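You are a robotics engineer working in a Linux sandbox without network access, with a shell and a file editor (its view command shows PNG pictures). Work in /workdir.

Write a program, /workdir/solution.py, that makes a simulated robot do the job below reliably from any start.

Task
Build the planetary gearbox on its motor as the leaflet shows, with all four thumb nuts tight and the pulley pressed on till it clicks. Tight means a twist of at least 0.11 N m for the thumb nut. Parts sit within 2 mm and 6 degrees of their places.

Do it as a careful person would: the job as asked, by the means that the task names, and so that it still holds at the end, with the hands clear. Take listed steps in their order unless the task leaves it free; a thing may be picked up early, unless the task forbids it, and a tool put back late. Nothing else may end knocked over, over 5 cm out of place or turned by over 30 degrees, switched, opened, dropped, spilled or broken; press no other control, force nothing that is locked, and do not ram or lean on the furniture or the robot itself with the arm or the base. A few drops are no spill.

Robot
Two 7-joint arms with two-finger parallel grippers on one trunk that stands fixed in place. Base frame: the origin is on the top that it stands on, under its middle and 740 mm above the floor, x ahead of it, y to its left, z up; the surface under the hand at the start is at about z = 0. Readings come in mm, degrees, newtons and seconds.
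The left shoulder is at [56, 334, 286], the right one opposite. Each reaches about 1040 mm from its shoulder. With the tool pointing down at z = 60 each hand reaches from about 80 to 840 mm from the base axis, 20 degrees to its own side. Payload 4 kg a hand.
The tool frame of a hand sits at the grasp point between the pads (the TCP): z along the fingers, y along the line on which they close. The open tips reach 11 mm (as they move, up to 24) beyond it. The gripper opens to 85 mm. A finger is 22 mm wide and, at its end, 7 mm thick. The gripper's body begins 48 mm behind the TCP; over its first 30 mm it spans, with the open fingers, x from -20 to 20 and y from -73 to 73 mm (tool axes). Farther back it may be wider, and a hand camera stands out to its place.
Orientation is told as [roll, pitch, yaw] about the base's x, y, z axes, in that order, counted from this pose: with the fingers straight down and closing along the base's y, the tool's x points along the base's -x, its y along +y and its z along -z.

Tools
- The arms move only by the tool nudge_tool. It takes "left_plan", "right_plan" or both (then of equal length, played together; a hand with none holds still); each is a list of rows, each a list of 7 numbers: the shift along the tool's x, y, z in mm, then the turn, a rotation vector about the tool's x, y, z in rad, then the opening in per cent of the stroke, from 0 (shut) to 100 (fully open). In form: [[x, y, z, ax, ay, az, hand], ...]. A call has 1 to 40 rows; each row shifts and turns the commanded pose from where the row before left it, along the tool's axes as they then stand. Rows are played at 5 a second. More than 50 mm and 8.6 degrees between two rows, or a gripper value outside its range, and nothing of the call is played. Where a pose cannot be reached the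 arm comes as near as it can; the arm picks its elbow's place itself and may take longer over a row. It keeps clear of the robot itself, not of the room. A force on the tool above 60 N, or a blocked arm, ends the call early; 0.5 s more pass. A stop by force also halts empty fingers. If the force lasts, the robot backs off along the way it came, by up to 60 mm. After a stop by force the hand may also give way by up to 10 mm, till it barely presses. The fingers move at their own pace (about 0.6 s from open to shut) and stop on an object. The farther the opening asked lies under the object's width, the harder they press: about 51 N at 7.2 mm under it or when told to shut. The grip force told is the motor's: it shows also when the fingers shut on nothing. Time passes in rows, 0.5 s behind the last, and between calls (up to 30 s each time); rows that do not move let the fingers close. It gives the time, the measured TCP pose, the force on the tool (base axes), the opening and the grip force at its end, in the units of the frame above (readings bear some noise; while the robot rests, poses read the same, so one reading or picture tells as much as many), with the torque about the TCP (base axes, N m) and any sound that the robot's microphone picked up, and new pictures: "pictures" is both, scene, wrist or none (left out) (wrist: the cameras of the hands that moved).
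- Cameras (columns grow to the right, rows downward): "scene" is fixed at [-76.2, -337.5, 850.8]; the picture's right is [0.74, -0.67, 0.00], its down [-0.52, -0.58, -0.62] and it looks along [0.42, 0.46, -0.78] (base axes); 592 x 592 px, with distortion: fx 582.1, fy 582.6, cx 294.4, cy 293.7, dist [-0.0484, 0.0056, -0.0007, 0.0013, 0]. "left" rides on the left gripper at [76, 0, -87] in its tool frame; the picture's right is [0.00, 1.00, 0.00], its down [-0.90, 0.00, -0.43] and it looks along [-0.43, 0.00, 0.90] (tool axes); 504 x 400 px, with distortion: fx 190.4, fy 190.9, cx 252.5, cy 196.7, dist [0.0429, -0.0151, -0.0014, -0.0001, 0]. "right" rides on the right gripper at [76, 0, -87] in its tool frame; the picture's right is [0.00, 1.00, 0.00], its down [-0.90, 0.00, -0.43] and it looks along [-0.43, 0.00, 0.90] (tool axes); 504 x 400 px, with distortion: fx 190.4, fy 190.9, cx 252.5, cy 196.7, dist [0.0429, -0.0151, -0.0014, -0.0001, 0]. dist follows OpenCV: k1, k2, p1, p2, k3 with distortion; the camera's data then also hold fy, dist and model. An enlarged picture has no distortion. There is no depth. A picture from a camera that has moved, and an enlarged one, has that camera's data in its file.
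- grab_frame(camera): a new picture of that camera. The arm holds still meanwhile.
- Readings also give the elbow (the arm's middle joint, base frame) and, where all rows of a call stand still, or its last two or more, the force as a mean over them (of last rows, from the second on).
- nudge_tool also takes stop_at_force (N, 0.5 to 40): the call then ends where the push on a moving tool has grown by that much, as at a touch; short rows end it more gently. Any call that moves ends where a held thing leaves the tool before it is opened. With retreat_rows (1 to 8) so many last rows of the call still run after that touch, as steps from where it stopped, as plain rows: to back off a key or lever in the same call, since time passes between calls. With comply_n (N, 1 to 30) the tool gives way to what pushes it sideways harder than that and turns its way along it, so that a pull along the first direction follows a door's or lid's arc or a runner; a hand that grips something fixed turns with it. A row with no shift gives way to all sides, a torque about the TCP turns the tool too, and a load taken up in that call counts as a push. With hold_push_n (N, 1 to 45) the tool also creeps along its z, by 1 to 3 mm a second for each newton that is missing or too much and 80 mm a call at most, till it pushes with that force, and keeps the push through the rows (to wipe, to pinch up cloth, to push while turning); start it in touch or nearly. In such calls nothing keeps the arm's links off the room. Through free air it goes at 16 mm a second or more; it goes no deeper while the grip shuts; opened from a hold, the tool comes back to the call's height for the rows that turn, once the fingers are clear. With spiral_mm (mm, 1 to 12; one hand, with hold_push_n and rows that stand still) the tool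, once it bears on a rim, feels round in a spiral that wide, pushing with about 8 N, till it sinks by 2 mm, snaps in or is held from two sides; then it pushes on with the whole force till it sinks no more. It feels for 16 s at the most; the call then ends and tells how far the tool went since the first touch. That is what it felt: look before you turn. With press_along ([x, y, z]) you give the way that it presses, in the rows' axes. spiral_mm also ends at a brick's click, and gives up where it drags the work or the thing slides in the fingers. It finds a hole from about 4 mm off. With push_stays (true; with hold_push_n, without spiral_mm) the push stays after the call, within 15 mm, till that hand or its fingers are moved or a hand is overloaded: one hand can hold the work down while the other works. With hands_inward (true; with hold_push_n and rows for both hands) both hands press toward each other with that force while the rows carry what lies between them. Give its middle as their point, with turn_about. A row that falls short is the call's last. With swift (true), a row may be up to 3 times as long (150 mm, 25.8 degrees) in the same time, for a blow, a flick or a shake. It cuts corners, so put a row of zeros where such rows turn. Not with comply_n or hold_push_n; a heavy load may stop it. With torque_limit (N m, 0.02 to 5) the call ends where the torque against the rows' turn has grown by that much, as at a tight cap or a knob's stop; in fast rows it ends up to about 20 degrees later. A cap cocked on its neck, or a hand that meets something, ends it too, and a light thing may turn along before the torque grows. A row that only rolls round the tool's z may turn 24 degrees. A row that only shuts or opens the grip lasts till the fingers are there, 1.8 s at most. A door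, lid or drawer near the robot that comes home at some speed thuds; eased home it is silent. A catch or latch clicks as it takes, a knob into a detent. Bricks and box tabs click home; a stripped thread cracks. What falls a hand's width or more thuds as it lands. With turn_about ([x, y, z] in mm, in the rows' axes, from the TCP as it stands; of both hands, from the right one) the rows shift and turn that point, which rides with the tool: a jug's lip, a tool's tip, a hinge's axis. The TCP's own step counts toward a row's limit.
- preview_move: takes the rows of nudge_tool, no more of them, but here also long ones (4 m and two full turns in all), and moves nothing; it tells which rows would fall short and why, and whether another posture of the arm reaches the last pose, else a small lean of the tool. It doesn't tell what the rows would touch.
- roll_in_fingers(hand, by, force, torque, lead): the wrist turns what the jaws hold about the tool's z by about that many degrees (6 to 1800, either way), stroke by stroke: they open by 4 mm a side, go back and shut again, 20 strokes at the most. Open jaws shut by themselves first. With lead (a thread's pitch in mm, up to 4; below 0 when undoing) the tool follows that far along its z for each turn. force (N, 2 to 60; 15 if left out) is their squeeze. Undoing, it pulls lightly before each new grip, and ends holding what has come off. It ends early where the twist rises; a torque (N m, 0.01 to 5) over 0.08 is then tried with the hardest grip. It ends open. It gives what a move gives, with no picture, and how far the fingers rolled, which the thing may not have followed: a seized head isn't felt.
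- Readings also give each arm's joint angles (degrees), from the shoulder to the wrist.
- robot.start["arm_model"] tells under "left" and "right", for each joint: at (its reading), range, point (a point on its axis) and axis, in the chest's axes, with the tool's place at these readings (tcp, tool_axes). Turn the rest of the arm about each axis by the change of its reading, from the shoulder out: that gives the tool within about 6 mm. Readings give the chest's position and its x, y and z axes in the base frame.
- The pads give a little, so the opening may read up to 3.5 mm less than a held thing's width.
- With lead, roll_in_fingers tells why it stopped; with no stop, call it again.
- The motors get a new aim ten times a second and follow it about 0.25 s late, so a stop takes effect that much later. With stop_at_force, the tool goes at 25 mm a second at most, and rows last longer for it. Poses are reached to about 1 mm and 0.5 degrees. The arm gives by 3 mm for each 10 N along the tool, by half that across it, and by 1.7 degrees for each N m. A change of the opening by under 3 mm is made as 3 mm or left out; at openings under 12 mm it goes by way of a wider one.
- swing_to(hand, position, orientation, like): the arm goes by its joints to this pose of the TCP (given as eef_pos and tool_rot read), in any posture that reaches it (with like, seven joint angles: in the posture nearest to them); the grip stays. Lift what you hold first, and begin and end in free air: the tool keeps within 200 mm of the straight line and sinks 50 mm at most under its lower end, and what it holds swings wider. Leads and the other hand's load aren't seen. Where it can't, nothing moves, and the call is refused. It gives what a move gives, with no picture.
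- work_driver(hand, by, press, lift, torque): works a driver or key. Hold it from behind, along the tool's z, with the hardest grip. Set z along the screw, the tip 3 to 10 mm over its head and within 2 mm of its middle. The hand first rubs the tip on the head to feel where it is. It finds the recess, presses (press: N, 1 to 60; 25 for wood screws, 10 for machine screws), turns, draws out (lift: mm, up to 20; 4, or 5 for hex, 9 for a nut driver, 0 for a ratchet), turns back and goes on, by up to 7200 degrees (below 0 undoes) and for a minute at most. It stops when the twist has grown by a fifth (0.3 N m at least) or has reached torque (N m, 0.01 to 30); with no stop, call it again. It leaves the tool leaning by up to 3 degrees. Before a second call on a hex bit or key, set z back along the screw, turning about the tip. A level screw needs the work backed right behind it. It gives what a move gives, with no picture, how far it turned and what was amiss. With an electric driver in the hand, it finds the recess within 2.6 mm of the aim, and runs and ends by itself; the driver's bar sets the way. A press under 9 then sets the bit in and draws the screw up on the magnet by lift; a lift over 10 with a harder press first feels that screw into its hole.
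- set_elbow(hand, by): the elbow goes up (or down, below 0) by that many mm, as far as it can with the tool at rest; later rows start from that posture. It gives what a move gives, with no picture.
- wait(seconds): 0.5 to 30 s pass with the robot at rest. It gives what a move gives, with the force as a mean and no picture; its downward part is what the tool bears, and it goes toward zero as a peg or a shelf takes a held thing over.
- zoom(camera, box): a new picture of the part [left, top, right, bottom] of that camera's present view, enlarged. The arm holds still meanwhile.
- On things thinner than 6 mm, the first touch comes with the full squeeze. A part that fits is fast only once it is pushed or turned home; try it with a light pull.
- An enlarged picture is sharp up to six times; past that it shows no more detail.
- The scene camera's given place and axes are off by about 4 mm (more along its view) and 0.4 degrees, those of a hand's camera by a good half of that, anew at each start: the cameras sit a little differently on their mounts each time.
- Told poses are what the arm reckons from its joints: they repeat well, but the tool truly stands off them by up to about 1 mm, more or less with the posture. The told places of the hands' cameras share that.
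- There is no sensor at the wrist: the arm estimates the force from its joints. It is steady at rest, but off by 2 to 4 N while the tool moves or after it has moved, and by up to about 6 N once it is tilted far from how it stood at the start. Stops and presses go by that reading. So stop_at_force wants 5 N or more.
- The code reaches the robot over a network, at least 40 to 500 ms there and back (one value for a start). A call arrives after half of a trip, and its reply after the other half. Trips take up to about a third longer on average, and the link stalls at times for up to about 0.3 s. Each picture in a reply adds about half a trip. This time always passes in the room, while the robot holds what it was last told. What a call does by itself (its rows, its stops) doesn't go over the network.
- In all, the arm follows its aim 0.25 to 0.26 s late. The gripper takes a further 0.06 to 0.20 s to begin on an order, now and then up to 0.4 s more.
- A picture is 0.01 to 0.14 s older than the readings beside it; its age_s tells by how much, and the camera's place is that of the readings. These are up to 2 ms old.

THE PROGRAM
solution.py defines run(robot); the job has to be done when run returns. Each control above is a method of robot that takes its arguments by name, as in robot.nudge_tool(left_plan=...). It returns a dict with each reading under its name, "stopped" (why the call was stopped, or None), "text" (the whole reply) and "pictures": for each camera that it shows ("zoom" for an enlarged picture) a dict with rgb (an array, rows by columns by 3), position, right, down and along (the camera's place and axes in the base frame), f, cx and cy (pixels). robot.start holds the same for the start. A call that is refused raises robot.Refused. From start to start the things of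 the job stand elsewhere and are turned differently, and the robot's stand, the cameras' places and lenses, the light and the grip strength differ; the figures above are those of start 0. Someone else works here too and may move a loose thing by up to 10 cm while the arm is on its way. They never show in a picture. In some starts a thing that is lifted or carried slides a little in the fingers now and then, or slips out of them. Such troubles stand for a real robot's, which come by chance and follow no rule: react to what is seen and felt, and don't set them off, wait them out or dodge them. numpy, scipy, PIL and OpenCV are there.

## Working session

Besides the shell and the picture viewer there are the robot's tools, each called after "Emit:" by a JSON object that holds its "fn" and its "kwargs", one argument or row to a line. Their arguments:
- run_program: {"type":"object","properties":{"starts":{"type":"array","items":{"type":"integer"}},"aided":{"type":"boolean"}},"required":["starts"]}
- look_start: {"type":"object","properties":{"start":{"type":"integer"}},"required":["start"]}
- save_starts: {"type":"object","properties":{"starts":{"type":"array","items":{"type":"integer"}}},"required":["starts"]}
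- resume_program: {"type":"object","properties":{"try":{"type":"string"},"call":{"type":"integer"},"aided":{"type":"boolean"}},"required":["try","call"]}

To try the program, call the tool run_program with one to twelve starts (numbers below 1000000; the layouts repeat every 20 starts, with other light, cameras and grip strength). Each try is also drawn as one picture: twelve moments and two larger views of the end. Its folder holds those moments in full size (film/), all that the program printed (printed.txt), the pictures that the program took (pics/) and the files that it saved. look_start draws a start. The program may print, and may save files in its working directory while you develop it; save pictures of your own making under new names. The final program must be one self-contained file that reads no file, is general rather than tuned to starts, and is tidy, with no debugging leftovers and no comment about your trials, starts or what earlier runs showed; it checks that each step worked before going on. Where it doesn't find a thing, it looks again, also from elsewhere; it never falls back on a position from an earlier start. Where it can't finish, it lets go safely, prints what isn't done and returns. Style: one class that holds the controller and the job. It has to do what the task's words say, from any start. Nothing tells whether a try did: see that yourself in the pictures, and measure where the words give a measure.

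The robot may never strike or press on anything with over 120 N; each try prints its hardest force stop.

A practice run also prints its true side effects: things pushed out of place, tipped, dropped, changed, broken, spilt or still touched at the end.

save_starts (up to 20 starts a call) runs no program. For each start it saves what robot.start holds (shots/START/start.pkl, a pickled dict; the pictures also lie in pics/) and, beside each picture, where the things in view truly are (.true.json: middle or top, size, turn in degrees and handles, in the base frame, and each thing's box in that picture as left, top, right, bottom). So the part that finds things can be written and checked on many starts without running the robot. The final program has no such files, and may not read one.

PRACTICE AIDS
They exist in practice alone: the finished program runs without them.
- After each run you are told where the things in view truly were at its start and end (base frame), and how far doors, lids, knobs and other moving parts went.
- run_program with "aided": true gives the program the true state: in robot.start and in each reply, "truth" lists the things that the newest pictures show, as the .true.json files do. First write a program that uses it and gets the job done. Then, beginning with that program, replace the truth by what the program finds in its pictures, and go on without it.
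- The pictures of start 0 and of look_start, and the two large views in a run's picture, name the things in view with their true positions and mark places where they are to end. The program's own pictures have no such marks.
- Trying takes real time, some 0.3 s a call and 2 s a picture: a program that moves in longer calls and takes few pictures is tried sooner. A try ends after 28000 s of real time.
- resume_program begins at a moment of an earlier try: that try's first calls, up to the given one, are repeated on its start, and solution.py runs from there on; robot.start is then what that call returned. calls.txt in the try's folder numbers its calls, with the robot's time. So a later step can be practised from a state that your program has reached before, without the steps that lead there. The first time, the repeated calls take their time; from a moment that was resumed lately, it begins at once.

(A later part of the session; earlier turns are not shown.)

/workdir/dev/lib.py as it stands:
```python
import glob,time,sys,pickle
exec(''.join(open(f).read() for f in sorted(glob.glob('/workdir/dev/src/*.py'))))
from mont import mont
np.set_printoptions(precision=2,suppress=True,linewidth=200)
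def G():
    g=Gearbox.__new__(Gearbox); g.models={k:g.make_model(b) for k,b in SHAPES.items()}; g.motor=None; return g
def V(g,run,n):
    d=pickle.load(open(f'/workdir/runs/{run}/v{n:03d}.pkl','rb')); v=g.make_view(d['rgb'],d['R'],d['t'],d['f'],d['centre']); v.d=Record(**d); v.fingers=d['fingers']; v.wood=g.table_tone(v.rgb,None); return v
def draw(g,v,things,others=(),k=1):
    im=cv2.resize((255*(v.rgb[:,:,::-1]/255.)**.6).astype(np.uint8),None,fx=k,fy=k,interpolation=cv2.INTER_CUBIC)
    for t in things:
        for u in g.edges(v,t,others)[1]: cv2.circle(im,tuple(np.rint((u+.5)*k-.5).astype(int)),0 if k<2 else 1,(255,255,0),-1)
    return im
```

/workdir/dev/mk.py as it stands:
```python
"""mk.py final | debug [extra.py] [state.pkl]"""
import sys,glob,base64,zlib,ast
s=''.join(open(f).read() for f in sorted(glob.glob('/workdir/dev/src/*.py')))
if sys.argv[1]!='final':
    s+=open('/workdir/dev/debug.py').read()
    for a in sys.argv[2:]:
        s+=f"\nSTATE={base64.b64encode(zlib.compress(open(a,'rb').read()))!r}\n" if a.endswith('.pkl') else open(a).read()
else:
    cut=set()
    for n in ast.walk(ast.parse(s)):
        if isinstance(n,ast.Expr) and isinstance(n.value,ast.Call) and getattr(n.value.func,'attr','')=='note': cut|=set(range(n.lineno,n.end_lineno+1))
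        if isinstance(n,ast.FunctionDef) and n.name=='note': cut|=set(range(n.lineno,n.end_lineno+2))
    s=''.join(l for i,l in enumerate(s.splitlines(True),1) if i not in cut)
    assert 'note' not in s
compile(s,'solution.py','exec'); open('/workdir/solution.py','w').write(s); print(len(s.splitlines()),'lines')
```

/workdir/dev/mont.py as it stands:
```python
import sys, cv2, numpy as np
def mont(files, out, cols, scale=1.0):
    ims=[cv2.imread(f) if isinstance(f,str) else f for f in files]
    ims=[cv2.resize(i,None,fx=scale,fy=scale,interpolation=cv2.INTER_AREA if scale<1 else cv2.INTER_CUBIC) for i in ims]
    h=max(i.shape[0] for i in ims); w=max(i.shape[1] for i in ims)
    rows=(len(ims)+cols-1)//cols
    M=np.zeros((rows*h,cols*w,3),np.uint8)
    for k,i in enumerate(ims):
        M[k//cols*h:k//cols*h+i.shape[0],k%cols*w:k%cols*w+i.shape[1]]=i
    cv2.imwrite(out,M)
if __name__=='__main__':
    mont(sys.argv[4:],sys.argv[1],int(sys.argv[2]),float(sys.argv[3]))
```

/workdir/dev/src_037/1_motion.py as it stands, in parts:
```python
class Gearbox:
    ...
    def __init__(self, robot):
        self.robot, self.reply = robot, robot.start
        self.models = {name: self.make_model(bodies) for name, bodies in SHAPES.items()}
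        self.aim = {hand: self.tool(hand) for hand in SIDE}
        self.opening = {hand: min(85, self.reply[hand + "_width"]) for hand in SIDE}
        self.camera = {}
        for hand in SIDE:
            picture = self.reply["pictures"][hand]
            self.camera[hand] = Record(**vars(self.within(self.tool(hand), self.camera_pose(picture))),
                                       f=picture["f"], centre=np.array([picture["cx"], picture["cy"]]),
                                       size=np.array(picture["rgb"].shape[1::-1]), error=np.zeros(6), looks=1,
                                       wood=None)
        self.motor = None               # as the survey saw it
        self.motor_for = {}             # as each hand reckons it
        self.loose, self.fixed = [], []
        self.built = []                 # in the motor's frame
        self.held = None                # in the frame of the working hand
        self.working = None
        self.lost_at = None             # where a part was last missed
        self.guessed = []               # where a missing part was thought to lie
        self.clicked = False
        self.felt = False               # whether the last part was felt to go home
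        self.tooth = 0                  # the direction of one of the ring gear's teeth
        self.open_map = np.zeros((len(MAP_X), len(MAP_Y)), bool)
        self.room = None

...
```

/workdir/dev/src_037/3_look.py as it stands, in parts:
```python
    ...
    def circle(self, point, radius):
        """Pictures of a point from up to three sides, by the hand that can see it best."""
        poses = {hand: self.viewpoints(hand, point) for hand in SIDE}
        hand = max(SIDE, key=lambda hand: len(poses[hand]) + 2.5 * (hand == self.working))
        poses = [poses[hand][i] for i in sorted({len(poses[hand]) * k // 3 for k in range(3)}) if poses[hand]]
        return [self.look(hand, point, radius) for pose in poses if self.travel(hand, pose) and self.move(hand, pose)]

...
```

Emit:
{"fn": "run_program", "kwargs": {
  "starts": [35,47,32,31,41,42,43,44,45,48,49,50],
  "aided": true
}}

```text
start 35: the program ran to its end; ended at 1595 s after 526 calls; force stops 0; side effects: none; picture: runs/038_start35/film.png
truly, at the start (base frame, mm): sun gear middle [221.0, -103.0, 9.0], turned 118.0 degrees; planet carrier middle [241.0, 103.0, 14.0], turned -96.0 degrees; ring gear middle [331.0, 102.0, 9.0], turned -63.0 degrees; planet gear middle [290.0, 230.0, 9.0], turned 131.0 degrees; planet gear middle [149.0, -110.0, 9.0], turned -166.0 degrees; planet gear middle [223.0, 11.0, 9.0], turned 125.0 degrees; output plate middle [467.0, 114.0, 17.0], turned -158.0 degrees; gearbox cover middle [162.0, -252.0, 12.0], turned 49.0 degrees; output bearing middle [310.0, -215.0, 15.0], turned -90.0 degrees; thumb nut middle [459.0, -19.0, 7.0], turned 154.0 degrees; thumb nut middle [373.0, -258.0, 7.0], turned -147.0 degrees; thumb nut middle [150.0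, -69.0, 7.0], turned 115.0 degrees; thumb nut middle [409.0, -214.0, 7.0], turned -127.0 degrees; belt pulley middle [268.0, 177.0, 9.0], turned -143.0 degrees; leaflet middle [594.0, -179.0, 133.0], turned -90.0 degrees
truly, at the end (base frame, mm): sun gear middle [320.0, -90.0, 65.0], turned 134.0 degrees; planet carrier middle [320.0, -90.0, 64.0], turned -90.0 degrees; ring gear middle [320.0, -90.0, 59.0], turned -180.0 degrees; planet gear middle [312.0, -104.0, 65.0], turned -116.0 degrees; planet gear middle [312.0, -76.0, 65.0], turned -143.0 degrees; planet gear middle [336.0, -90.0, 65.0], turned -145.0 degrees; output plate middle [320.0, -90.0, 90.0], turned 150.0 degrees; gearbox cover middle [320.0, -90.0, 78.0], turned 0.0 degrees; output bearing middle [320.0, -90.0, 87.0], turned -73.0 degrees; thumb nut middle [296.0, -66.0, 96.0], turned 179.0 degrees; thumb nut middle [296.0, -114.0, 96.0], turned -132.0 degrees; thumb nut middle [344.0, -114.0, 96.0], turned -3.0 degrees; thumb nut middle [344.0, -66.0, 96.0], turned -111.0 degrees; belt pulley middle [320.0, -90.0, 100.0], turned 152.0 degrees

start 47: the program ran to its end; ended at 1628 s after 523 calls; force stops 0; side effects: none; picture: runs/038_start47/film.png
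truly, at the start (base frame, mm): sun gear middle [483.0, -18.0, 9.0], turned 169.0 degrees; planet carrier middle [409.0, 48.0, 14.0], turned 142.0 degrees; ring gear middle [231.0, 168.0, 9.0], turned -101.0 degrees; planet gear middle [187.0, -149.0, 9.0], turned -61.0 degrees; planet gear middle [296.0, 40.0, 9.0], turned 66.0 degrees; planet gear middle [476.0, 162.0, 9.0], turned -4.0 degrees; output plate middle [215.0, 28.0, 17.0], turned 145.0 degrees; gearbox cover middle [160.0, -274.0, 12.0], turned 116.0 degrees; output bearing middle [310.0, -165.0, 15.0], turned -90.0 degrees; thumb nut middle [245.0, -145.0, 7.0], turned -101.0 degrees; thumb nut middle [245.0, -63.0, 7.0], turned 134.0 degrees; thumb nut middle [357.0, -218.0, 7.0], turned -3.0 degrees; thumb nut middle [455.0, -111.0, 7.0], turned 142.0 degrees; belt pulley middle [370.0, -346.0, 9.0], turned -119.0 degrees; leaflet middle [616.0, 0.0, 133.0], turned -90.0 degrees; spacer middle [430.0, -610.0, 9.0], turned -90.0 degrees
truly, at the end (base frame, mm): sun gear middle [320.0, -40.0, 65.0], turned 147.0 degrees; planet carrier middle [320.0, -40.0, 64.0], turned 150.0 degrees; ring gear middle [320.0, -40.0, 58.0], turned 0.0 degrees; planet gear middle [312.0, -26.0, 65.0], turned -96.0 degrees; planet gear middle [336.0, -40.0, 65.0], turned -7.0 degrees; planet gear middle [312.0, -54.0, 65.0], turned -65.0 degrees; output plate middle [320.0, -40.0, 90.0], turned 150.0 degrees; gearbox cover middle [320.0, -40.0, 78.0], turned 0.0 degrees; output bearing middle [320.0, -40.0, 87.0], turned -77.0 degrees; thumb nut middle [296.0, -16.0, 96.0], turned -109.0 degrees; thumb nut middle [344.0, -64.0, 96.0], turned -162.0 degrees; thumb nut middle [344.0, -16.0, 96.0], turned 2.0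 degrees; thumb nut middle [296.0, -64.0, 96.0], turned 124.0 degrees; belt pulley middle [320.0, -40.0, 100.0], turned -23.0 degrees

start 32: the program ran to its end; ended at 1987 s after 611 calls; force stops 0; side effects: none; picture: runs/038_start32/film.png
truly, at the start (base frame, mm): sun gear middle [347.0, 281.0, 9.0], turned 123.0 degrees; planet carrier middle [174.0, 266.0, 14.0], turned 2.0 degrees; ring gear middle [375.0, 73.0, 9.0], turned -103.0 degrees; planet gear middle [235.0, 224.0, 9.0], turned 71.0 degrees; planet gear middle [363.0, 152.0, 9.0], turned 123.0 degrees; planet gear middle [248.0, 98.0, 9.0], turned -143.0 degrees; output plate middle [270.0, 159.0, 17.0], turned -4.0 degrees; gearbox cover middle [71.0, -175.0, 12.0], turned 92.0 degrees; output bearing middle [260.0, -165.0, 15.0], turned -90.0 degrees; thumb nut middle [228.0, -259.0, 7.0], turned 84.0 degrees; thumb nut middle [366.0, -99.0, 7.0], turned 23.0 degrees; thumb nut middle [198.0, -84.0, 7.0], turned -33.0 degrees; thumb nut middle [319.0, -198.0, 7.0], turned 148.0 degrees; belt pulley middle [188.0, -1.0, 9.0], turned -67.0 degrees; leaflet middle [545.0, 33.0, 133.0], turned -91.0 degrees
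truly, at the end (base frame, mm): sun gear middle [270.0, -40.0, 65.0], turned 59.0 degrees; planet carrier middle [270.0, -40.0, 64.0], turned -89.0 degrees; ring gear middle [270.0, -40.0, 58.0], turned 180.0 degrees; planet gear middle [262.0, -54.0, 65.0], turned -27.0 degrees; planet gear middle [262.0, -27.0, 65.0], turned 94.0 degrees; planet gear middle [286.0, -40.0, 65.0], turned -87.0 degrees; output plate middle [270.0, -40.0, 90.0], turned -90.0 degrees; gearbox cover middle [270.0, -40.0, 78.0], turned 180.0 degrees; output bearing middle [270.0, -40.0, 87.0], turned -46.0 degrees; thumb nut middle [294.0, -64.0, 96.0], turned 131.0 degrees; thumb nut middle [246.0, -64.0, 96.0], turned 36.0 degrees; thumb nut middle [246.0, -16.0, 96.0], turned -22.0 degrees; thumb nut middle [294.0, -16.0, 96.0], turned 169.0 degrees; belt pulley middle [270.0, -40.0, 100.0], turned 158.0 degrees

start 31: the program ran to its end; ended at 1030 s after 452 calls; force stops 0; side effects: none; picture: runs/038_start31/film.png
truly, at the start (base frame, mm): sun gear middle [221.0, 146.0, 9.0], turned -36.0 degrees; planet carrier middle [181.0, 24.0, 14.0], turned -106.0 degrees; ring gear middle [337.0, 290.0, 9.0], turned -98.0 degrees; planet gear middle [161.0, 353.0, 9.0], turned -17.0 degrees; planet gear middle [109.0, 216.0, 9.0], turned 19.0 degrees; planet gear middle [299.0, 363.0, 9.0], turned -89.0 degrees; output plate middle [304.0, 169.0, 17.0], turned 135.0 degrees; gearbox cover middle [338.0, -62.0, 12.0], turned -32.0 degrees; output bearing middle [260.0, -65.0, 15.0], turned -90.0 degrees; thumb nut middle [140.0, 109.0, 7.0], turned -136.0 degrees; thumb nut middle [394.0, -203.0, 7.0], turned -31.0 degrees; thumb nut middle [398.0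, 59.0, 7.0], turned -53.0 degrees; thumb nut middle [378.0, 13.0, 7.0], turned -5.0 degrees; belt pulley middle [249.0, 294.0, 9.0], turned -110.0 degrees; leaflet middle [543.0, 87.0, 133.0], turned -87.0 degrees
truly, at the end (base frame, mm): sun gear middle [270.0, 60.0, 65.0], turned -91.0 degrees; planet carrier middle [270.0, 60.0, 64.0], turned -94.0 degrees; ring gear middle [270.0, 60.0, 59.0], turned 0.0 degrees; planet gear middle [286.0, 58.0, 65.0], turned -21.0 degrees; planet gear middle [263.0, 74.0, 65.0], turned -7.0 degrees; planet gear middle [687.0, 482.0, 8.0], turned 17.0 degrees; output plate middle [304.0, 169.0, 17.0], turned 135.0 degrees; gearbox cover middle [338.0, -62.0, 12.0], turned -32.0 degrees; output bearing middle [260.0, -65.0, 15.0], turned -90.0 degrees; thumb nut middle [140.0, 109.0, 7.0], turned -136.0 degrees; thumb nut middle [394.0, -203.0, 7.0], turned -31.0 degrees; thumb nut middle [398.0, 59.0, 7.0], turned -53.0 degrees; thumb nut middle [378.0, 13.0, 7.0], turned -5.0 degrees; belt pulley middle [249.0, 294.0, 9.0], turned -110.0 degrees; leaflet middle [543.0, 87.0, 133.0], turned -87.0 degrees
RuntimeError: no planet is to be found

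start 41: the program ran to its end; ended at 1596 s after 531 calls; force stops 0; side effects: none; picture: runs/038_start41/film.png
truly, at the start (base frame, mm): sun gear middle [447.0, 148.0, 9.0], turned -102.0 degrees; planet carrier middle [207.0, -130.0, 14.0], turned -170.0 degrees; ring gear middle [154.0, -16.0, 9.0], turned -40.0 degrees; planet gear middle [376.0, 209.0, 9.0], turned 125.0 degrees; planet gear middle [416.0, 15.0, 9.0], turned -21.0 degrees; planet gear middle [316.0, 272.0, 9.0], turned -164.0 degrees; output plate middle [346.0, 106.0, 17.0], turned -82.0 degrees; gearbox cover middle [323.0, -326.0, 12.0], turned 126.0 degrees; output bearing middle [310.0, -115.0, 15.0], turned -90.0 degrees; thumb nut middle [438.0, -194.0, 7.0], turned 96.0 degrees; thumb nut middle [433.0, -117.0, 7.0], turned 144.0 degrees; thumb nut middle [379.0, -50.0, 7.0], turned -158.0 degrees; thumb nut middle [257.0, -62.0, 7.0], turned -29.0 degrees; belt pulley middle [316.0, 183.0, 9.0], turned 118.0 degrees; leaflet middle [587.0, -18.0, 133.0], turned -89.0 degrees
truly, at the end (base frame, mm): sun gear middle [320.0, 10.0, 65.0], turned -83.0 degrees; planet carrier middle [320.0, 10.0, 64.0], turned 150.0 degrees; ring gear middle [320.0, 10.0, 59.0], turned -90.0 degrees; planet gear middle [312.0, 24.0, 65.0], turned 166.0 degrees; planet gear middle [336.0, 10.0, 65.0], turned 16.0 degrees; planet gear middle [312.0, -4.0, 65.0], turned 76.0 degrees; output plate middle [320.0, 10.0, 90.0], turned -90.0 degrees; gearbox cover middle [320.0, 10.0, 78.0], turned 90.0 degrees; output bearing middle [320.0, 9.0, 87.0], turned -77.0 degrees; thumb nut middle [344.0, 34.0, 96.0], turned 94.0 degrees; thumb nut middle [296.0, 34.0, 96.0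], turned 173.0 degrees; thumb nut middle [296.0, -14.0, 96.0], turned -120.0 degrees; thumb nut middle [344.0, -14.0, 96.0], turned 41.0 degrees; belt pulley middle [320.0, 10.0, 100.0], turned 154.0 degrees

start 42: the program ran to its end; ended at 1480 s after 506 calls; force stops 0; side effects: none; picture: runs/038_start42/film.png
truly, at the start (base frame, mm): sun gear middle [477.0, 157.0, 9.0], turned 46.0 degrees; planet carrier middle [429.0, -82.0, 14.0], turned 65.0 degrees; ring gear middle [373.0, 372.0, 9.0], turned -32.0 degrees; planet gear middle [368.0, 147.0, 9.0], turned -64.0 degrees; planet gear middle [178.0, 309.0, 9.0], turned -101.0 degrees; planet gear middle [447.0, 16.0, 9.0], turned -29.0 degrees; output plate middle [477.0, 265.0, 17.0], turned 159.0 degrees; gearbox cover middle [216.0, 28.0, 12.0], turned -1.0 degrees; output bearing middle [310.0, -115.0, 15.0], turned -90.0 degrees; thumb nut middle [287.0, -259.0, 7.0], turned 123.0 degrees; thumb nut middle [357.0, -247.0, 7.0], turned -92.0 degrees; thumb nut middle [455.0, 95.0, 7.0], turned 6.0 degrees; thumb nut middle [270.0, -174.0, 7.0], turned 61.0 degrees; belt pulley middle [401.0, 67.0, 9.0], turned 119.0 degrees; leaflet middle [608.0, -19.0, 133.0], turned -92.0 degrees
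truly, at the end (base frame, mm): sun gear middle [320.0, 10.0, 65.0], turned 37.0 degrees; planet carrier middle [320.0, 10.0, 64.0], turned 30.0 degrees; ring gear middle [320.0, 10.0, 59.0], turned -90.0 degrees; planet gear middle [312.0, -3.0, 65.0], turned -165.0 degrees; planet gear middle [312.0, 24.0, 65.0], turned -163.0 degrees; planet gear middle [336.0, 10.0, 65.0], turned 47.0 degrees; output plate middle [320.0, 10.0, 90.0], turned 149.0 degrees; gearbox cover middle [320.0, 10.0, 78.0], turned 180.0 degrees; output bearing middle [320.0, 10.0, 87.0], turned -81.0 degrees; thumb nut middle [296.0, -14.0, 96.0], turned 134.0 degrees; thumb nut middle [344.0, -14.0, 96.0], turned -18.0 degrees; thumb nut middle [296.0, 34.0, 96.0], turned 39.0 degrees; thumb nut middle [344.0, 34.0, 96.0], turned 14.0 degrees; belt pulley middle [320.0, 10.0, 100.0], turned 125.0 degrees

start 43: the program ran to its end; ended at 1668 s after 585 calls; force stops 0; side effects: none; picture: runs/038_start43/film.png
truly, at the start (base frame, mm): sun gear middle [219.0, -225.0, 9.0], turned 57.0 degrees; planet carrier middle [191.0, -110.0, 14.0], turned -165.0 degrees; ring gear middle [276.0, 285.0, 9.0], turned 110.0 degrees; planet gear middle [396.0, 146.0, 9.0], turned -135.0 degrees; planet gear middle [321.0, 13.0, 9.0], turned 74.0 degrees; planet gear middle [408.0, -52.0, 9.0], turned -50.0 degrees; output plate middle [100.0, 137.0, 17.0], turned 68.0 degrees; gearbox cover middle [369.0, -291.0, 12.0], turned -51.0 degrees; output bearing middle [310.0, -215.0, 15.0], turned -90.0 degrees; thumb nut middle [387.0, -155.0, 7.0], turned 41.0 degrees; thumb nut middle [243.0, -413.0, 7.0], turned 25.0 degrees; thumb nut middle [318.0, -402.0, 7.0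], turned 93.0 degrees; thumb nut middle [452.0, -81.0, 7.0], turned 16.0 degrees; belt pulley middle [448.0, -248.0, 9.0], turned -84.0 degrees; leaflet middle [608.0, -136.0, 133.0], turned -89.0 degrees
truly, at the end (base frame, mm): sun gear middle [320.0, -90.0, 65.0], turned 144.0 degrees; planet carrier middle [320.0, -90.0, 64.0], turned 150.0 degrees; ring gear middle [320.0, -90.0, 58.0], turned 0.0 degrees; planet gear middle [312.0, -76.0, 65.0], turned 175.0 degrees; planet gear middle [312.0, -104.0, 65.0], turned -4.0 degrees; planet gear middle [336.0, -90.0, 65.0], turned -36.0 degrees; output plate middle [320.0, -90.0, 90.0], turned 30.0 degrees; gearbox cover middle [320.0, -90.0, 78.0], turned -90.0 degrees; output bearing middle [320.0, -90.0, 87.0], turned -72.0 degrees; thumb nut middle [344.0, -66.0, 96.0], turned 58.0 degrees; thumb nut middle [344.0, -114.0, 96.0], turned 29.0 degrees; thumb nut middle [296.0, -66.0, 96.0], turned -172.0 degrees; thumb nut middle [296.0, -114.0, 96.0], turned -13.0 degrees; belt pulley middle [320.0, -90.0, 100.0], turned -28.0 degrees

start 44: the program ran to its end; ended at 1631 s after 527 calls; force stops 0; side effects: none; picture: runs/038_start44/film.png
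truly, at the start (base frame, mm): sun gear middle [144.0, 290.0, 9.0], turned 142.0 degrees; planet carrier middle [126.0, 154.0, 14.0], turned -12.0 degrees; ring gear middle [309.0, 252.0, 9.0], turned 97.0 degrees; planet gear middle [233.0, 298.0, 9.0], turned 166.0 degrees; planet gear middle [394.0, 34.0, 9.0], turned 81.0 degrees; planet gear middle [143.0, 80.0, 9.0], turned -89.0 degrees; output plate middle [394.0, 215.0, 17.0], turned 31.0 degrees; gearbox cover middle [342.0, -62.0, 12.0], turned -11.0 degrees; output bearing middle [260.0, -65.0, 15.0], turned -90.0 degrees; thumb nut middle [145.0, -34.0, 7.0], turned -12.0 degrees; thumb nut middle [290.0, -141.0, 7.0], turned 67.0 degrees; thumb nut middle [410.0, 150.0, 7.0], turned 15.0 degrees; thumb nut middle [256.0, -191.0, 7.0], turned -134.0 degrees; belt pulley middle [172.0, 36.0, 9.0], turned 125.0 degrees; leaflet middle [559.0, 60.0, 133.0], turned -90.0 degrees
truly, at the end (base frame, mm): ring gear middle [270.0, 60.0, 59.0], turned 0.0 degrees; planet gear middle [262.0, 46.0, 65.0], turned 51.0 degrees; planet gear middle [286.0, 60.0, 65.0], turned 144.0 degrees; output plate middle [270.0, 60.0, 90.0], turned 29.0 degrees; gearbox cover middle [270.0, 60.0, 78.0], turned -90.0 degrees; output bearing middle [270.0, 60.0, 87.0], turned -78.0 degrees; thumb nut middle [294.0, 36.0, 96.0], turned -52.0 degrees; thumb nut middle [294.0, 84.0, 96.0], turned 26.0 degrees; thumb nut middle [246.0, 36.0, 96.0], turned -69.0 degrees; thumb nut middle [246.0, 84.0, 96.0], turned 110.0 degrees; belt pulley middle [270.0, 60.0, 100.0], turned 160.0 degrees

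start 45: the program ran to its end; ended at 1620 s after 519 calls; force stops 0; side effects: none; picture: runs/038_start45/film.png
truly, at the start (base frame, mm): sun gear middle [323.0, 203.0, 9.0], turned -74.0 degrees; planet carrier middle [405.0, 187.0, 14.0], turned 77.0 degrees; ring gear middle [222.0, 228.0, 9.0], turned -105.0 degrees; planet gear middle [318.0, 111.0, 9.0], turned 151.0 degrees; planet gear middle [94.0, 90.0, 9.0], turned 42.0 degrees; planet gear middle [318.0, 324.0, 9.0], turned 123.0 degrees; output plate middle [403.0, -47.0, 17.0], turned -90.0 degrees; gearbox cover middle [334.0, -198.0, 12.0], turned -61.0 degrees; output bearing middle [310.0, -115.0, 15.0], turned -90.0 degrees; thumb nut middle [262.0, 15.0, 7.0], turned 16.0 degrees; thumb nut middle [273.0, -62.0, 7.0], turned 65.0 degrees; thumb nut middle [74.0, -194.0, 7.0], turned 92.0 degrees; thumb nut middle [420.0, 100.0, 7.0], turned -17.0 degrees; belt pulley middle [172.0, -85.0, 9.0], turned 7.0 degrees; leaflet middle [561.0, -33.0, 133.0], turned -93.0 degrees
truly, at the end (base frame, mm): sun gear middle [320.0, 10.0, 65.0], turned -75.0 degrees; planet carrier middle [320.0, 10.0, 64.0], turned 149.0 degrees; ring gear middle [320.0, 10.0, 59.0], turned -180.0 degrees; planet gear middle [336.0, 10.0, 65.0], turned -140.0 degrees; planet gear middle [312.0, -4.0, 65.0], turned 7.0 degrees; output plate middle [320.0, 10.0, 90.0], turned -91.0 degrees; gearbox cover middle [320.0, 10.0, 78.0], turned -90.0 degrees; output bearing middle [320.0, 11.0, 87.0], turned -81.0 degrees; thumb nut middle [296.0, -14.0, 96.0], turned 88.0 degrees; thumb nut middle [344.0, -14.0, 96.0], turned 84.0 degrees; thumb nut middle [344.0, 34.0, 96.0], turned -158.0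 degrees; thumb nut middle [296.0, 34.0, 96.0], turned -43.0 degrees; belt pulley middle [320.0, 10.0, 100.0], turned -8.0 degrees

start 48: the program ran to its end; ended at 2193 s after 726 calls; force stops 0; side effects: none; picture: runs/038_start48/film.png
truly, at the start (base frame, mm): sun gear middle [158.0, 228.0, 9.0], turned -53.0 degrees; planet carrier middle [452.0, 235.0, 14.0], turned -156.0 degrees; ring gear middle [204.0, 346.0, 9.0], turned -16.0 degrees; planet gear middle [442.0, 86.0, 9.0], turned 125.0 degrees; planet gear middle [461.0, 148.0, 9.0], turned 74.0 degrees; planet gear middle [438.0, 360.0, 9.0], turned -164.0 degrees; output plate middle [262.0, 215.0, 17.0], turned 152.0 degrees; gearbox cover middle [283.0, -256.0, 12.0], turned 66.0 degrees; output bearing middle [310.0, -15.0, 15.0], turned -90.0 degrees; thumb nut middle [317.0, 308.0, 7.0], turned 126.0 degrees; thumb nut middle [152.0, 82.0, 7.0], turned 17.0 degrees; thumb nut middle [401.0, 20.0, 7.0], turned -135.0 degrees; thumb nut middle [313.0, -75.0, 7.0], turned 171.0 degrees; belt pulley middle [133.0, -143.0, 9.0], turned -19.0 degrees; leaflet middle [608.0, 68.0, 133.0], turned -91.0 degrees
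truly, at the end (base frame, mm): planet carrier middle [320.0, 110.0, 64.0], turned 150.0 degrees; ring gear middle [320.0, 110.0, 58.0], turned -90.0 degrees; planet gear middle [336.0, 110.0, 65.0], turned 161.0 degrees; planet gear middle [312.0, 123.0, 65.0], turned 76.0 degrees; planet gear middle [312.0, 96.0, 65.0], turned 72.0 degrees; output plate middle [320.0, 110.0, 90.0], turned 150.0 degrees; gearbox cover middle [320.0, 110.0, 78.0], turned 90.0 degrees; output bearing middle [320.0, 110.0, 87.0], turned -81.0 degrees; thumb nut middle [296.0, 134.0, 96.0], turned 78.0 degrees; thumb nut middle [296.0, 86.0, 96.0], turned -14.0 degrees; thumb nut middle [344.0, 86.0, 96.0], turned -138.0 degrees; thumb nut middle [344.0, 134.0, 96.0], turned 137.0 degrees; belt pulley middle [320.0, 110.0, 100.0], turned 26.0 degrees

start 49: the program ran to its end; ended at 1683 s after 584 calls; force stops 0; side effects: none; picture: runs/038_start49/film.png
truly, at the start (base frame, mm): sun gear middle [372.0, 324.0, 9.0], turned 37.0 degrees; planet carrier middle [318.0, 463.0, 14.0], turned 53.0 degrees; ring gear middle [279.0, 286.0, 9.0], turned 17.0 degrees; planet gear middle [333.0, 373.0, 9.0], turned -164.0 degrees; planet gear middle [354.0, 223.0, 9.0], turned 112.0 degrees; planet gear middle [397.0, 202.0, 9.0], turned -62.0 degrees; output plate middle [389.0, 2.0, 17.0], turned -76.0 degrees; gearbox cover middle [374.0, -147.0, 12.0], turned -94.0 degrees; output bearing middle [260.0, -15.0, 15.0], turned -90.0 degrees; thumb nut middle [360.0, 78.0, 7.0], turned 126.0 degrees; thumb nut middle [205.0, 102.0, 7.0], turned -91.0 degrees; thumb nut middle [362.0, -63.0, 7.0], turned 179.0 degrees; thumb nut middle [109.0, 143.0,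 7.0], turned 13.0 degrees; belt pulley middle [200.0, 38.0, 9.0], turned -87.0 degrees; leaflet middle [561.0, 114.0, 133.0], turned -90.0 degrees
truly, at the end (base frame, mm): sun gear middle [270.0, 110.0, 65.0], turned 15.0 degrees; planet carrier middle [270.0, 110.0, 64.0], turned -89.0 degrees; ring gear middle [270.0, 110.0, 58.0], turned -180.0 degrees; planet gear middle [262.0, 124.0, 65.0], turned 126.0 degrees; planet gear middle [262.0, 97.0, 65.0], turned 7.0 degrees; planet gear middle [286.0, 111.0, 65.0], turned -23.0 degrees; gearbox cover middle [270.0, 110.0, 78.0], turned 0.0 degrees; output bearing middle [270.0, 110.0, 87.0], turned -77.0 degrees; thumb nut middle [246.0, 86.0, 96.0], turned 48.0 degrees; thumb nut middle [246.0, 134.0, 96.0], turned 161.0 degrees; thumb nut middle [294.0, 134.0, 96.0], turned -121.0 degrees; thumb nut middle [294.0, 86.0, 96.0], turned -53.0 degrees; belt pulley middle [270.0, 111.0, 100.0], turned -177.0 degrees

start 50: the program ran to its end; ended at 1827 s after 596 calls; force stops 0; side effects: none; picture: runs/038_start50/film.png
truly, at the start (base frame, mm): sun gear middle [268.0, -65.0, 9.0], turned 71.0 degrees; planet carrier middle [168.0, 205.0, 14.0], turned 54.0 degrees; ring gear middle [326.0, 293.0, 9.0], turned 167.0 degrees; planet gear middle [421.0, 245.0, 9.0], turned -4.0 degrees; planet gear middle [430.0, 47.0, 9.0], turned -121.0 degrees; planet gear middle [326.0, 128.0, 9.0], turned -169.0 degrees; output plate middle [406.0, 117.0, 17.0], turned -95.0 degrees; gearbox cover middle [433.0, -46.0, 12.0], turned 102.0 degrees; output bearing middle [310.0, -115.0, 15.0], turned -90.0 degrees; thumb nut middle [279.0, -283.0, 7.0], turned 149.0 degrees; thumb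 nut middle [202.0, -287.0, 7.0], turned -29.0 degrees; thumb nut middle [369.0, -158.0, 7.0], turned -141.0 degrees; thumb nut middle [243.0, -25.0, 7.0], turned 137.0 degrees; belt pulley middle [206.0, 94.0, 9.0], turned 162.0 degrees; leaflet middle [609.0, 10.0, 133.0], turned -90.0 degrees
truly, at the end (base frame, mm): sun gear middle [320.0, 10.0, 65.0], turned 40.0 degrees; planet carrier middle [320.0, 10.0, 64.0], turned 150.0 degrees; ring gear middle [320.0, 10.0, 58.0], turned -90.0 degrees; planet gear middle [312.0, -3.0, 65.0], turned 12.0 degrees; planet gear middle [335.0, 10.0, 65.0], turned -133.0 degrees; planet gear middle [312.0, 24.0, 65.0], turned -103.0 degrees; output plate middle [320.0, 11.0, 90.0], turned -90.0 degrees; gearbox cover middle [320.0, 10.0, 78.0], turned 180.0 degrees; output bearing middle [320.0, 10.0, 87.0], turned -81.0 degrees; thumb nut middle [296.0, -14.0, 96.0], turned 155.0 degrees; thumb nut middle [344.0, -14.0, 96.0], turned 40.0 degrees; thumb nut middle [344.0, 34.0, 96.0], turned 163.0 degrees; thumb nut middle [296.0, 34.0, 96.0], turned 148.0 degrees; belt pulley middle [320.0, 11.0, 100.0], turned 79.0 degrees
```

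```bash
cd /workdir/dev; python mk.py final; cmp ../solution.py final_037.py && echo same; for d in ../runs/038_start*; do echo -n "${d##*start}: "; grep -v '^      #' $d/log.txt | awk '/== state/{st=$4} /^LOST/{printf " LOST-%s", st} /^examine/{printf " X"} /^   lower/{n++; if(n==9)printf " NOGO-%s",st; next} /^   line/{next} {n=0} /^rescue/{printf " R"} /^released/{printf " set(%.0f)",$2} END{print ""}'; done; grep -v '^      #' ../runs/038_start31/log.txt | sed -n '/LOST/,$p' | cut -c1-200 | head -60
```

```text
1574 lines
same
31:  set(0) set(0) LOST-planet X X X X X X X X X X
32:  set(0) set(0) LOST-bearing X X set(0) set(0) set(0)
35:  X X set(0)
41:  set(0) X set(0)
42:  set(0) set(0)
43:  set(0) set(0) LOST-planet X X set(0) set(0)
44:  set(0) set(0) set(0)
45:  set(0) set(0)
47:  X set(0)
48:  set(0) LOST-ring X set(0) set(0) LOST-nut X set(0) X X set(77) X set(2) X
49:  LOST-ring X set(55) X X set(0) set(0)
50:  LOST-carrier X set(52) X X set(0) set(0)
LOST [355.5 329.8 189.6]
traces []
traces []
examine planet [313.52  57.17  10.  ] found [295.11  81.05  12.11] 32.48 59.28 0.26 0.06 [265, 269, 273]
      true planet [286.0, 58.0, 65.0] yaw -21.00 tilt 0 [56.0, 73.0]
examine planet [268.56 102.21  10.  ] found [245.69  85.08  14.81] 71.29 -179.52 0.33 0.04 [277, 281, 285]
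      true planet [263.0, 74.0, 65.0] yaw -7.00 tilt 0 [56.0, 73.0]
examine planet [223.52  57.25  10.  ] found [245.11  40.14   9.63] 93.55 167.16 0.20 0.01 [289, 293, 297]
      true planet [263.0, 74.0, 65.0] yaw -7.00 tilt 0 [56.0, 73.0]
examine planet [268.48  12.21  10.  ] found [270.93  31.94  26.47] 61.33 89.84 0.46 0.00 [301, 305, 309]
      true planet [286.0, 58.0, 65.0] yaw -21.00 tilt 0 [56.0, 73.0]
examine planet [268.52  57.21  80.  ] found [269.08  59.22  97.83] 0.66 41.78 0.26 0.07 [313, 317, 321]
      true planet [286.0, 58.0, 65.0] yaw -21.00 tilt 0 [56.0, 73.0]
traces []
traces []
measure carrier [-0.14 -0.53 50.01] -3.67 0.75
traces []
examine planet [313.52  57.17  10.  ] found [299.22  79.82  26.39] 119.01 2.37 0.38 0.09 [369, 373, 377]
      true planet [286.0, 58.0, 65.0] yaw -21.00 tilt 0 [56.0, 73.0]
examine planet [268.56 102.21  10.  ] found [237.71  87.4   24.07] 117.43 136.93 0.26 0.07 [381, 385, 389]
      true planet [263.0, 74.0, 65.0] yaw -7.00 tilt 0 [56.0, 73.0]
examine planet [223.52  57.25  10.  ] found [247.1   89.96  30.87] 116.39 -90.85 0.37 0.06 [393, 397, 401]
      true planet [263.0, 74.0, 65.0] yaw -7.00 tilt 0 [56.0, 73.0]
examine planet [268.48  12.21  10.  ] found [261.53  32.27   9.85] 119.35 -90.34 0.37 0.01 [405, 409, 413]
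      true planet [286.0, 58.0, 65.0] yaw -21.00 tilt 0 [56.0, 73.0]
examine planet [268.52  57.21  80.  ] found [285.95  54.85  75.5 ] 63.63 104.16 0.25 0.11 [417, 421, 425]
      true planet [286.0, 58.0, 65.0] yaw -21.00 tilt 0 [56.0, 73.0]
traces []
traces []
Traceback (most recent call last):
  File "solution.py", line 1682, in run
    try: main(g)
         ~~~~^^^
  File "solution.py", line 1685, in main
    def main(g): g.build(); g.withdraw()
                 ~~~~~~~^^
  File "solution.py", line 1569, in build
    self.add(name, number)
    ~~~~~~~~^^^^^^^^^^^^^^
  File "solution.py", line 1678, in add
    s.save(name); return super().add(name,*a,**k)
                         ~~~~~~~~~~~^^^^^^^^^^^^^
  File "solution.py", line 1533, in add
    part = self.choose(name)
  File "solution.py", line 1237, in choose
    raise RuntimeError(f"no {name} is to be found")
RuntimeError: no planet is to be found

== state 452 end
```

View /workdir/runs/038_start31/film.png

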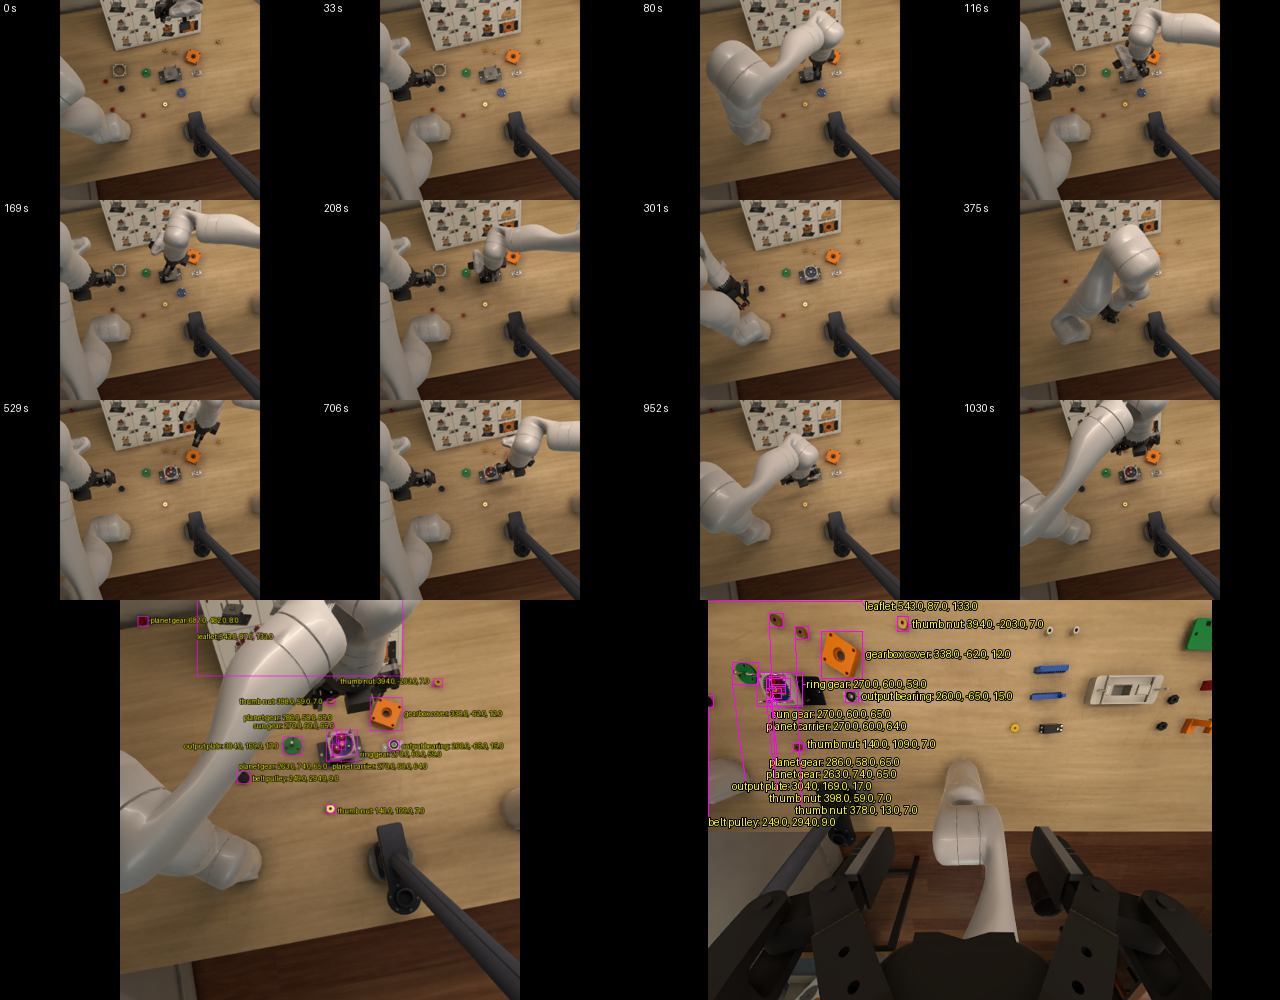

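```bash
cd /workdir/runs; for d in 03[4578]_start*; do [ -f $d/log.txt ] && grep -v '^      #' $d/log.txt | awk -v d=$d '/== state/{st=$4} /^LOST/{l=$0; w=1} w&&/^      true (sun|carrier|ring|planet|plate|cover|bearing|nut|pulley)/{t=$0} w&&/^plan/{print d, st, l, "->", $3,$4,$5,$6,$7; w=0}' ; done | tr -s ' ' | cut -c1-150; ls /workdir/shots | head -30 | tr '\n' ' '
```

```text
034_start20 carrier LOST [325.2 210.1 172. ] -> [330.79 188.85 0.19] 0.00 left
034_start25 nut LOST [ 131.9 -173. 190.1] -> [261.08 17.62 -0.01] 0.00 left
034_start27 nut LOST [ 245.1 -145.1 47.4] -> [ 238.12 -147.48 9.48] 89.84
034_start27 nut LOST [ 454. -110. 166.5] -> [465.84 -87.11 10.13] 91.30 right
034_start27 nut LOST [171.2 -58.6 155.1] -> [ 136.97 -148.6 13.64] 172.16
034_start27 nut LOST [201.9 -71.5 35.1] -> [224.41 -67.3 12.87] 179.15 left
034_start27 nut LOST [211.2 -71. 35.6] -> [233.97 -64.96 12.67] 179.64 left
034_start27 nut LOST [225. 81.6 52.2] -> [ 69.08 160.87 13.02] 179.22
034_start27 nut LOST [ 58.2 164.3 108.1] -> [ 44.79 169.66 13.35] 177.92
034_start27 nut LOST [190.6 263.2 157.5] -> [132.13 330.74 4.39] 43.00 right
034_start29 nut LOST [109.4 142.9 48.4] -> [108.84 142.24 1.09] 0.00 right
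035_start1 nut LOST [ 428.5 -256.7 190.2] -> [ 435.02 -117.94 -0.01] 0.00
035_start18 pulley LOST [269. -91.1 40.4] -> [269.27 -59.96 18.83] 117.23 right
035_start4 sun LOST [355.5 330. 124.9] -> [143.39 290.77 0. ] 0.00
035_start4 sun LOST [238.2 85. 189.8] -> [459.83 244.22 7.61] 89.66 right
035_start4 bearing LOST [364. 125.9 184.5] -> [260.34 -65.56 10.97] 0.00 left
035_start4 planet LOST [ 267.5 -135.4 176.1] -> [393.32 36.82 0. ] 0.00
038_start32 bearing LOST [270.1 -39.7 169.8] -> [180.11 -28.29 0.48] 0.00 right
038_start43 planet LOST [319. -49. 191.1] -> [396.72 146.77 -0.01] 0.00 left
038_start48 ring LOST [400.9 239.5 190.4] -> [441.61 236.37 0.62] 0.00 left
038_start48 nut LOST [401.8 18.9 154.3] -> [153.04 82.53 -0. ] 0.00
038_start49 ring LOST [278.6 286. 190.3] -> [302.11 311.56 30.75] 90.11 left
038_start50 carrier LOST [412.5 282.6 192.5] -> [428.25 196.81 23.7 ] 117.65
0 1 10 11 12 13 14 15 16 17 18 19 2 3 4 5 6 7 8 9 
```

```bash
cd /workdir/dev; cat > t26.py <<'EOF'
from lib import *
import re
ims=[]
for s in (31,35,47,32,41,42,43,44,45,48,49,50):
    fs=sorted(glob.glob(f'/workdir/runs/038_start{s}/state_*.pkl'),key=lambda f:int(re.findall(r'state_(\d+)',f)[0]))
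    import __main__
    st=pickle.load(open(fs[-1],'rb'))
    m=st['open_map'].astype(np.uint8)*120+(st['room']>0).astype(np.uint8)*80
    im=cv2.cvtColor(m[::-1,::-1].copy(),cv2.COLOR_GRAY2BGR)
    def P(x,y): return (int((796-y)/4),int((796-x)/4))
    cv2.circle(im,P(*st['motor'].t[:2]),6,(0,0,255),-1)
    for y in(330,-330,0): cv2.circle(im,P(60 if y else 0,y),11,(255,0,0),1)
    if s==31: cv2.circle(im,P(687,482),3,(0,255,0),-1)
    cv2.putText(im,str(s),(4,16),0,.5,(0,255,255),1)
    ims.append(im)
mont(ims,'m.png',3)
EOF
python t26.py; grep 'zoom' ../runs/038_start31/calls.txt | sed -n '/^24[0-9]\|^25[0-9]\|^26[0-3]/p' | tr '\n' ' '
```

```text
240 447.2 s zoom 245 453.9 s zoom 249 460.9 s zoom 251 464.0 s zoom 252 464.5 s zoom 253 465.0 s zoom 254 465.5 s zoom 259 474.6 s zoom 260 475.1 s zoom 261 475.6 s zoom 262 476.1 s zoom 
```

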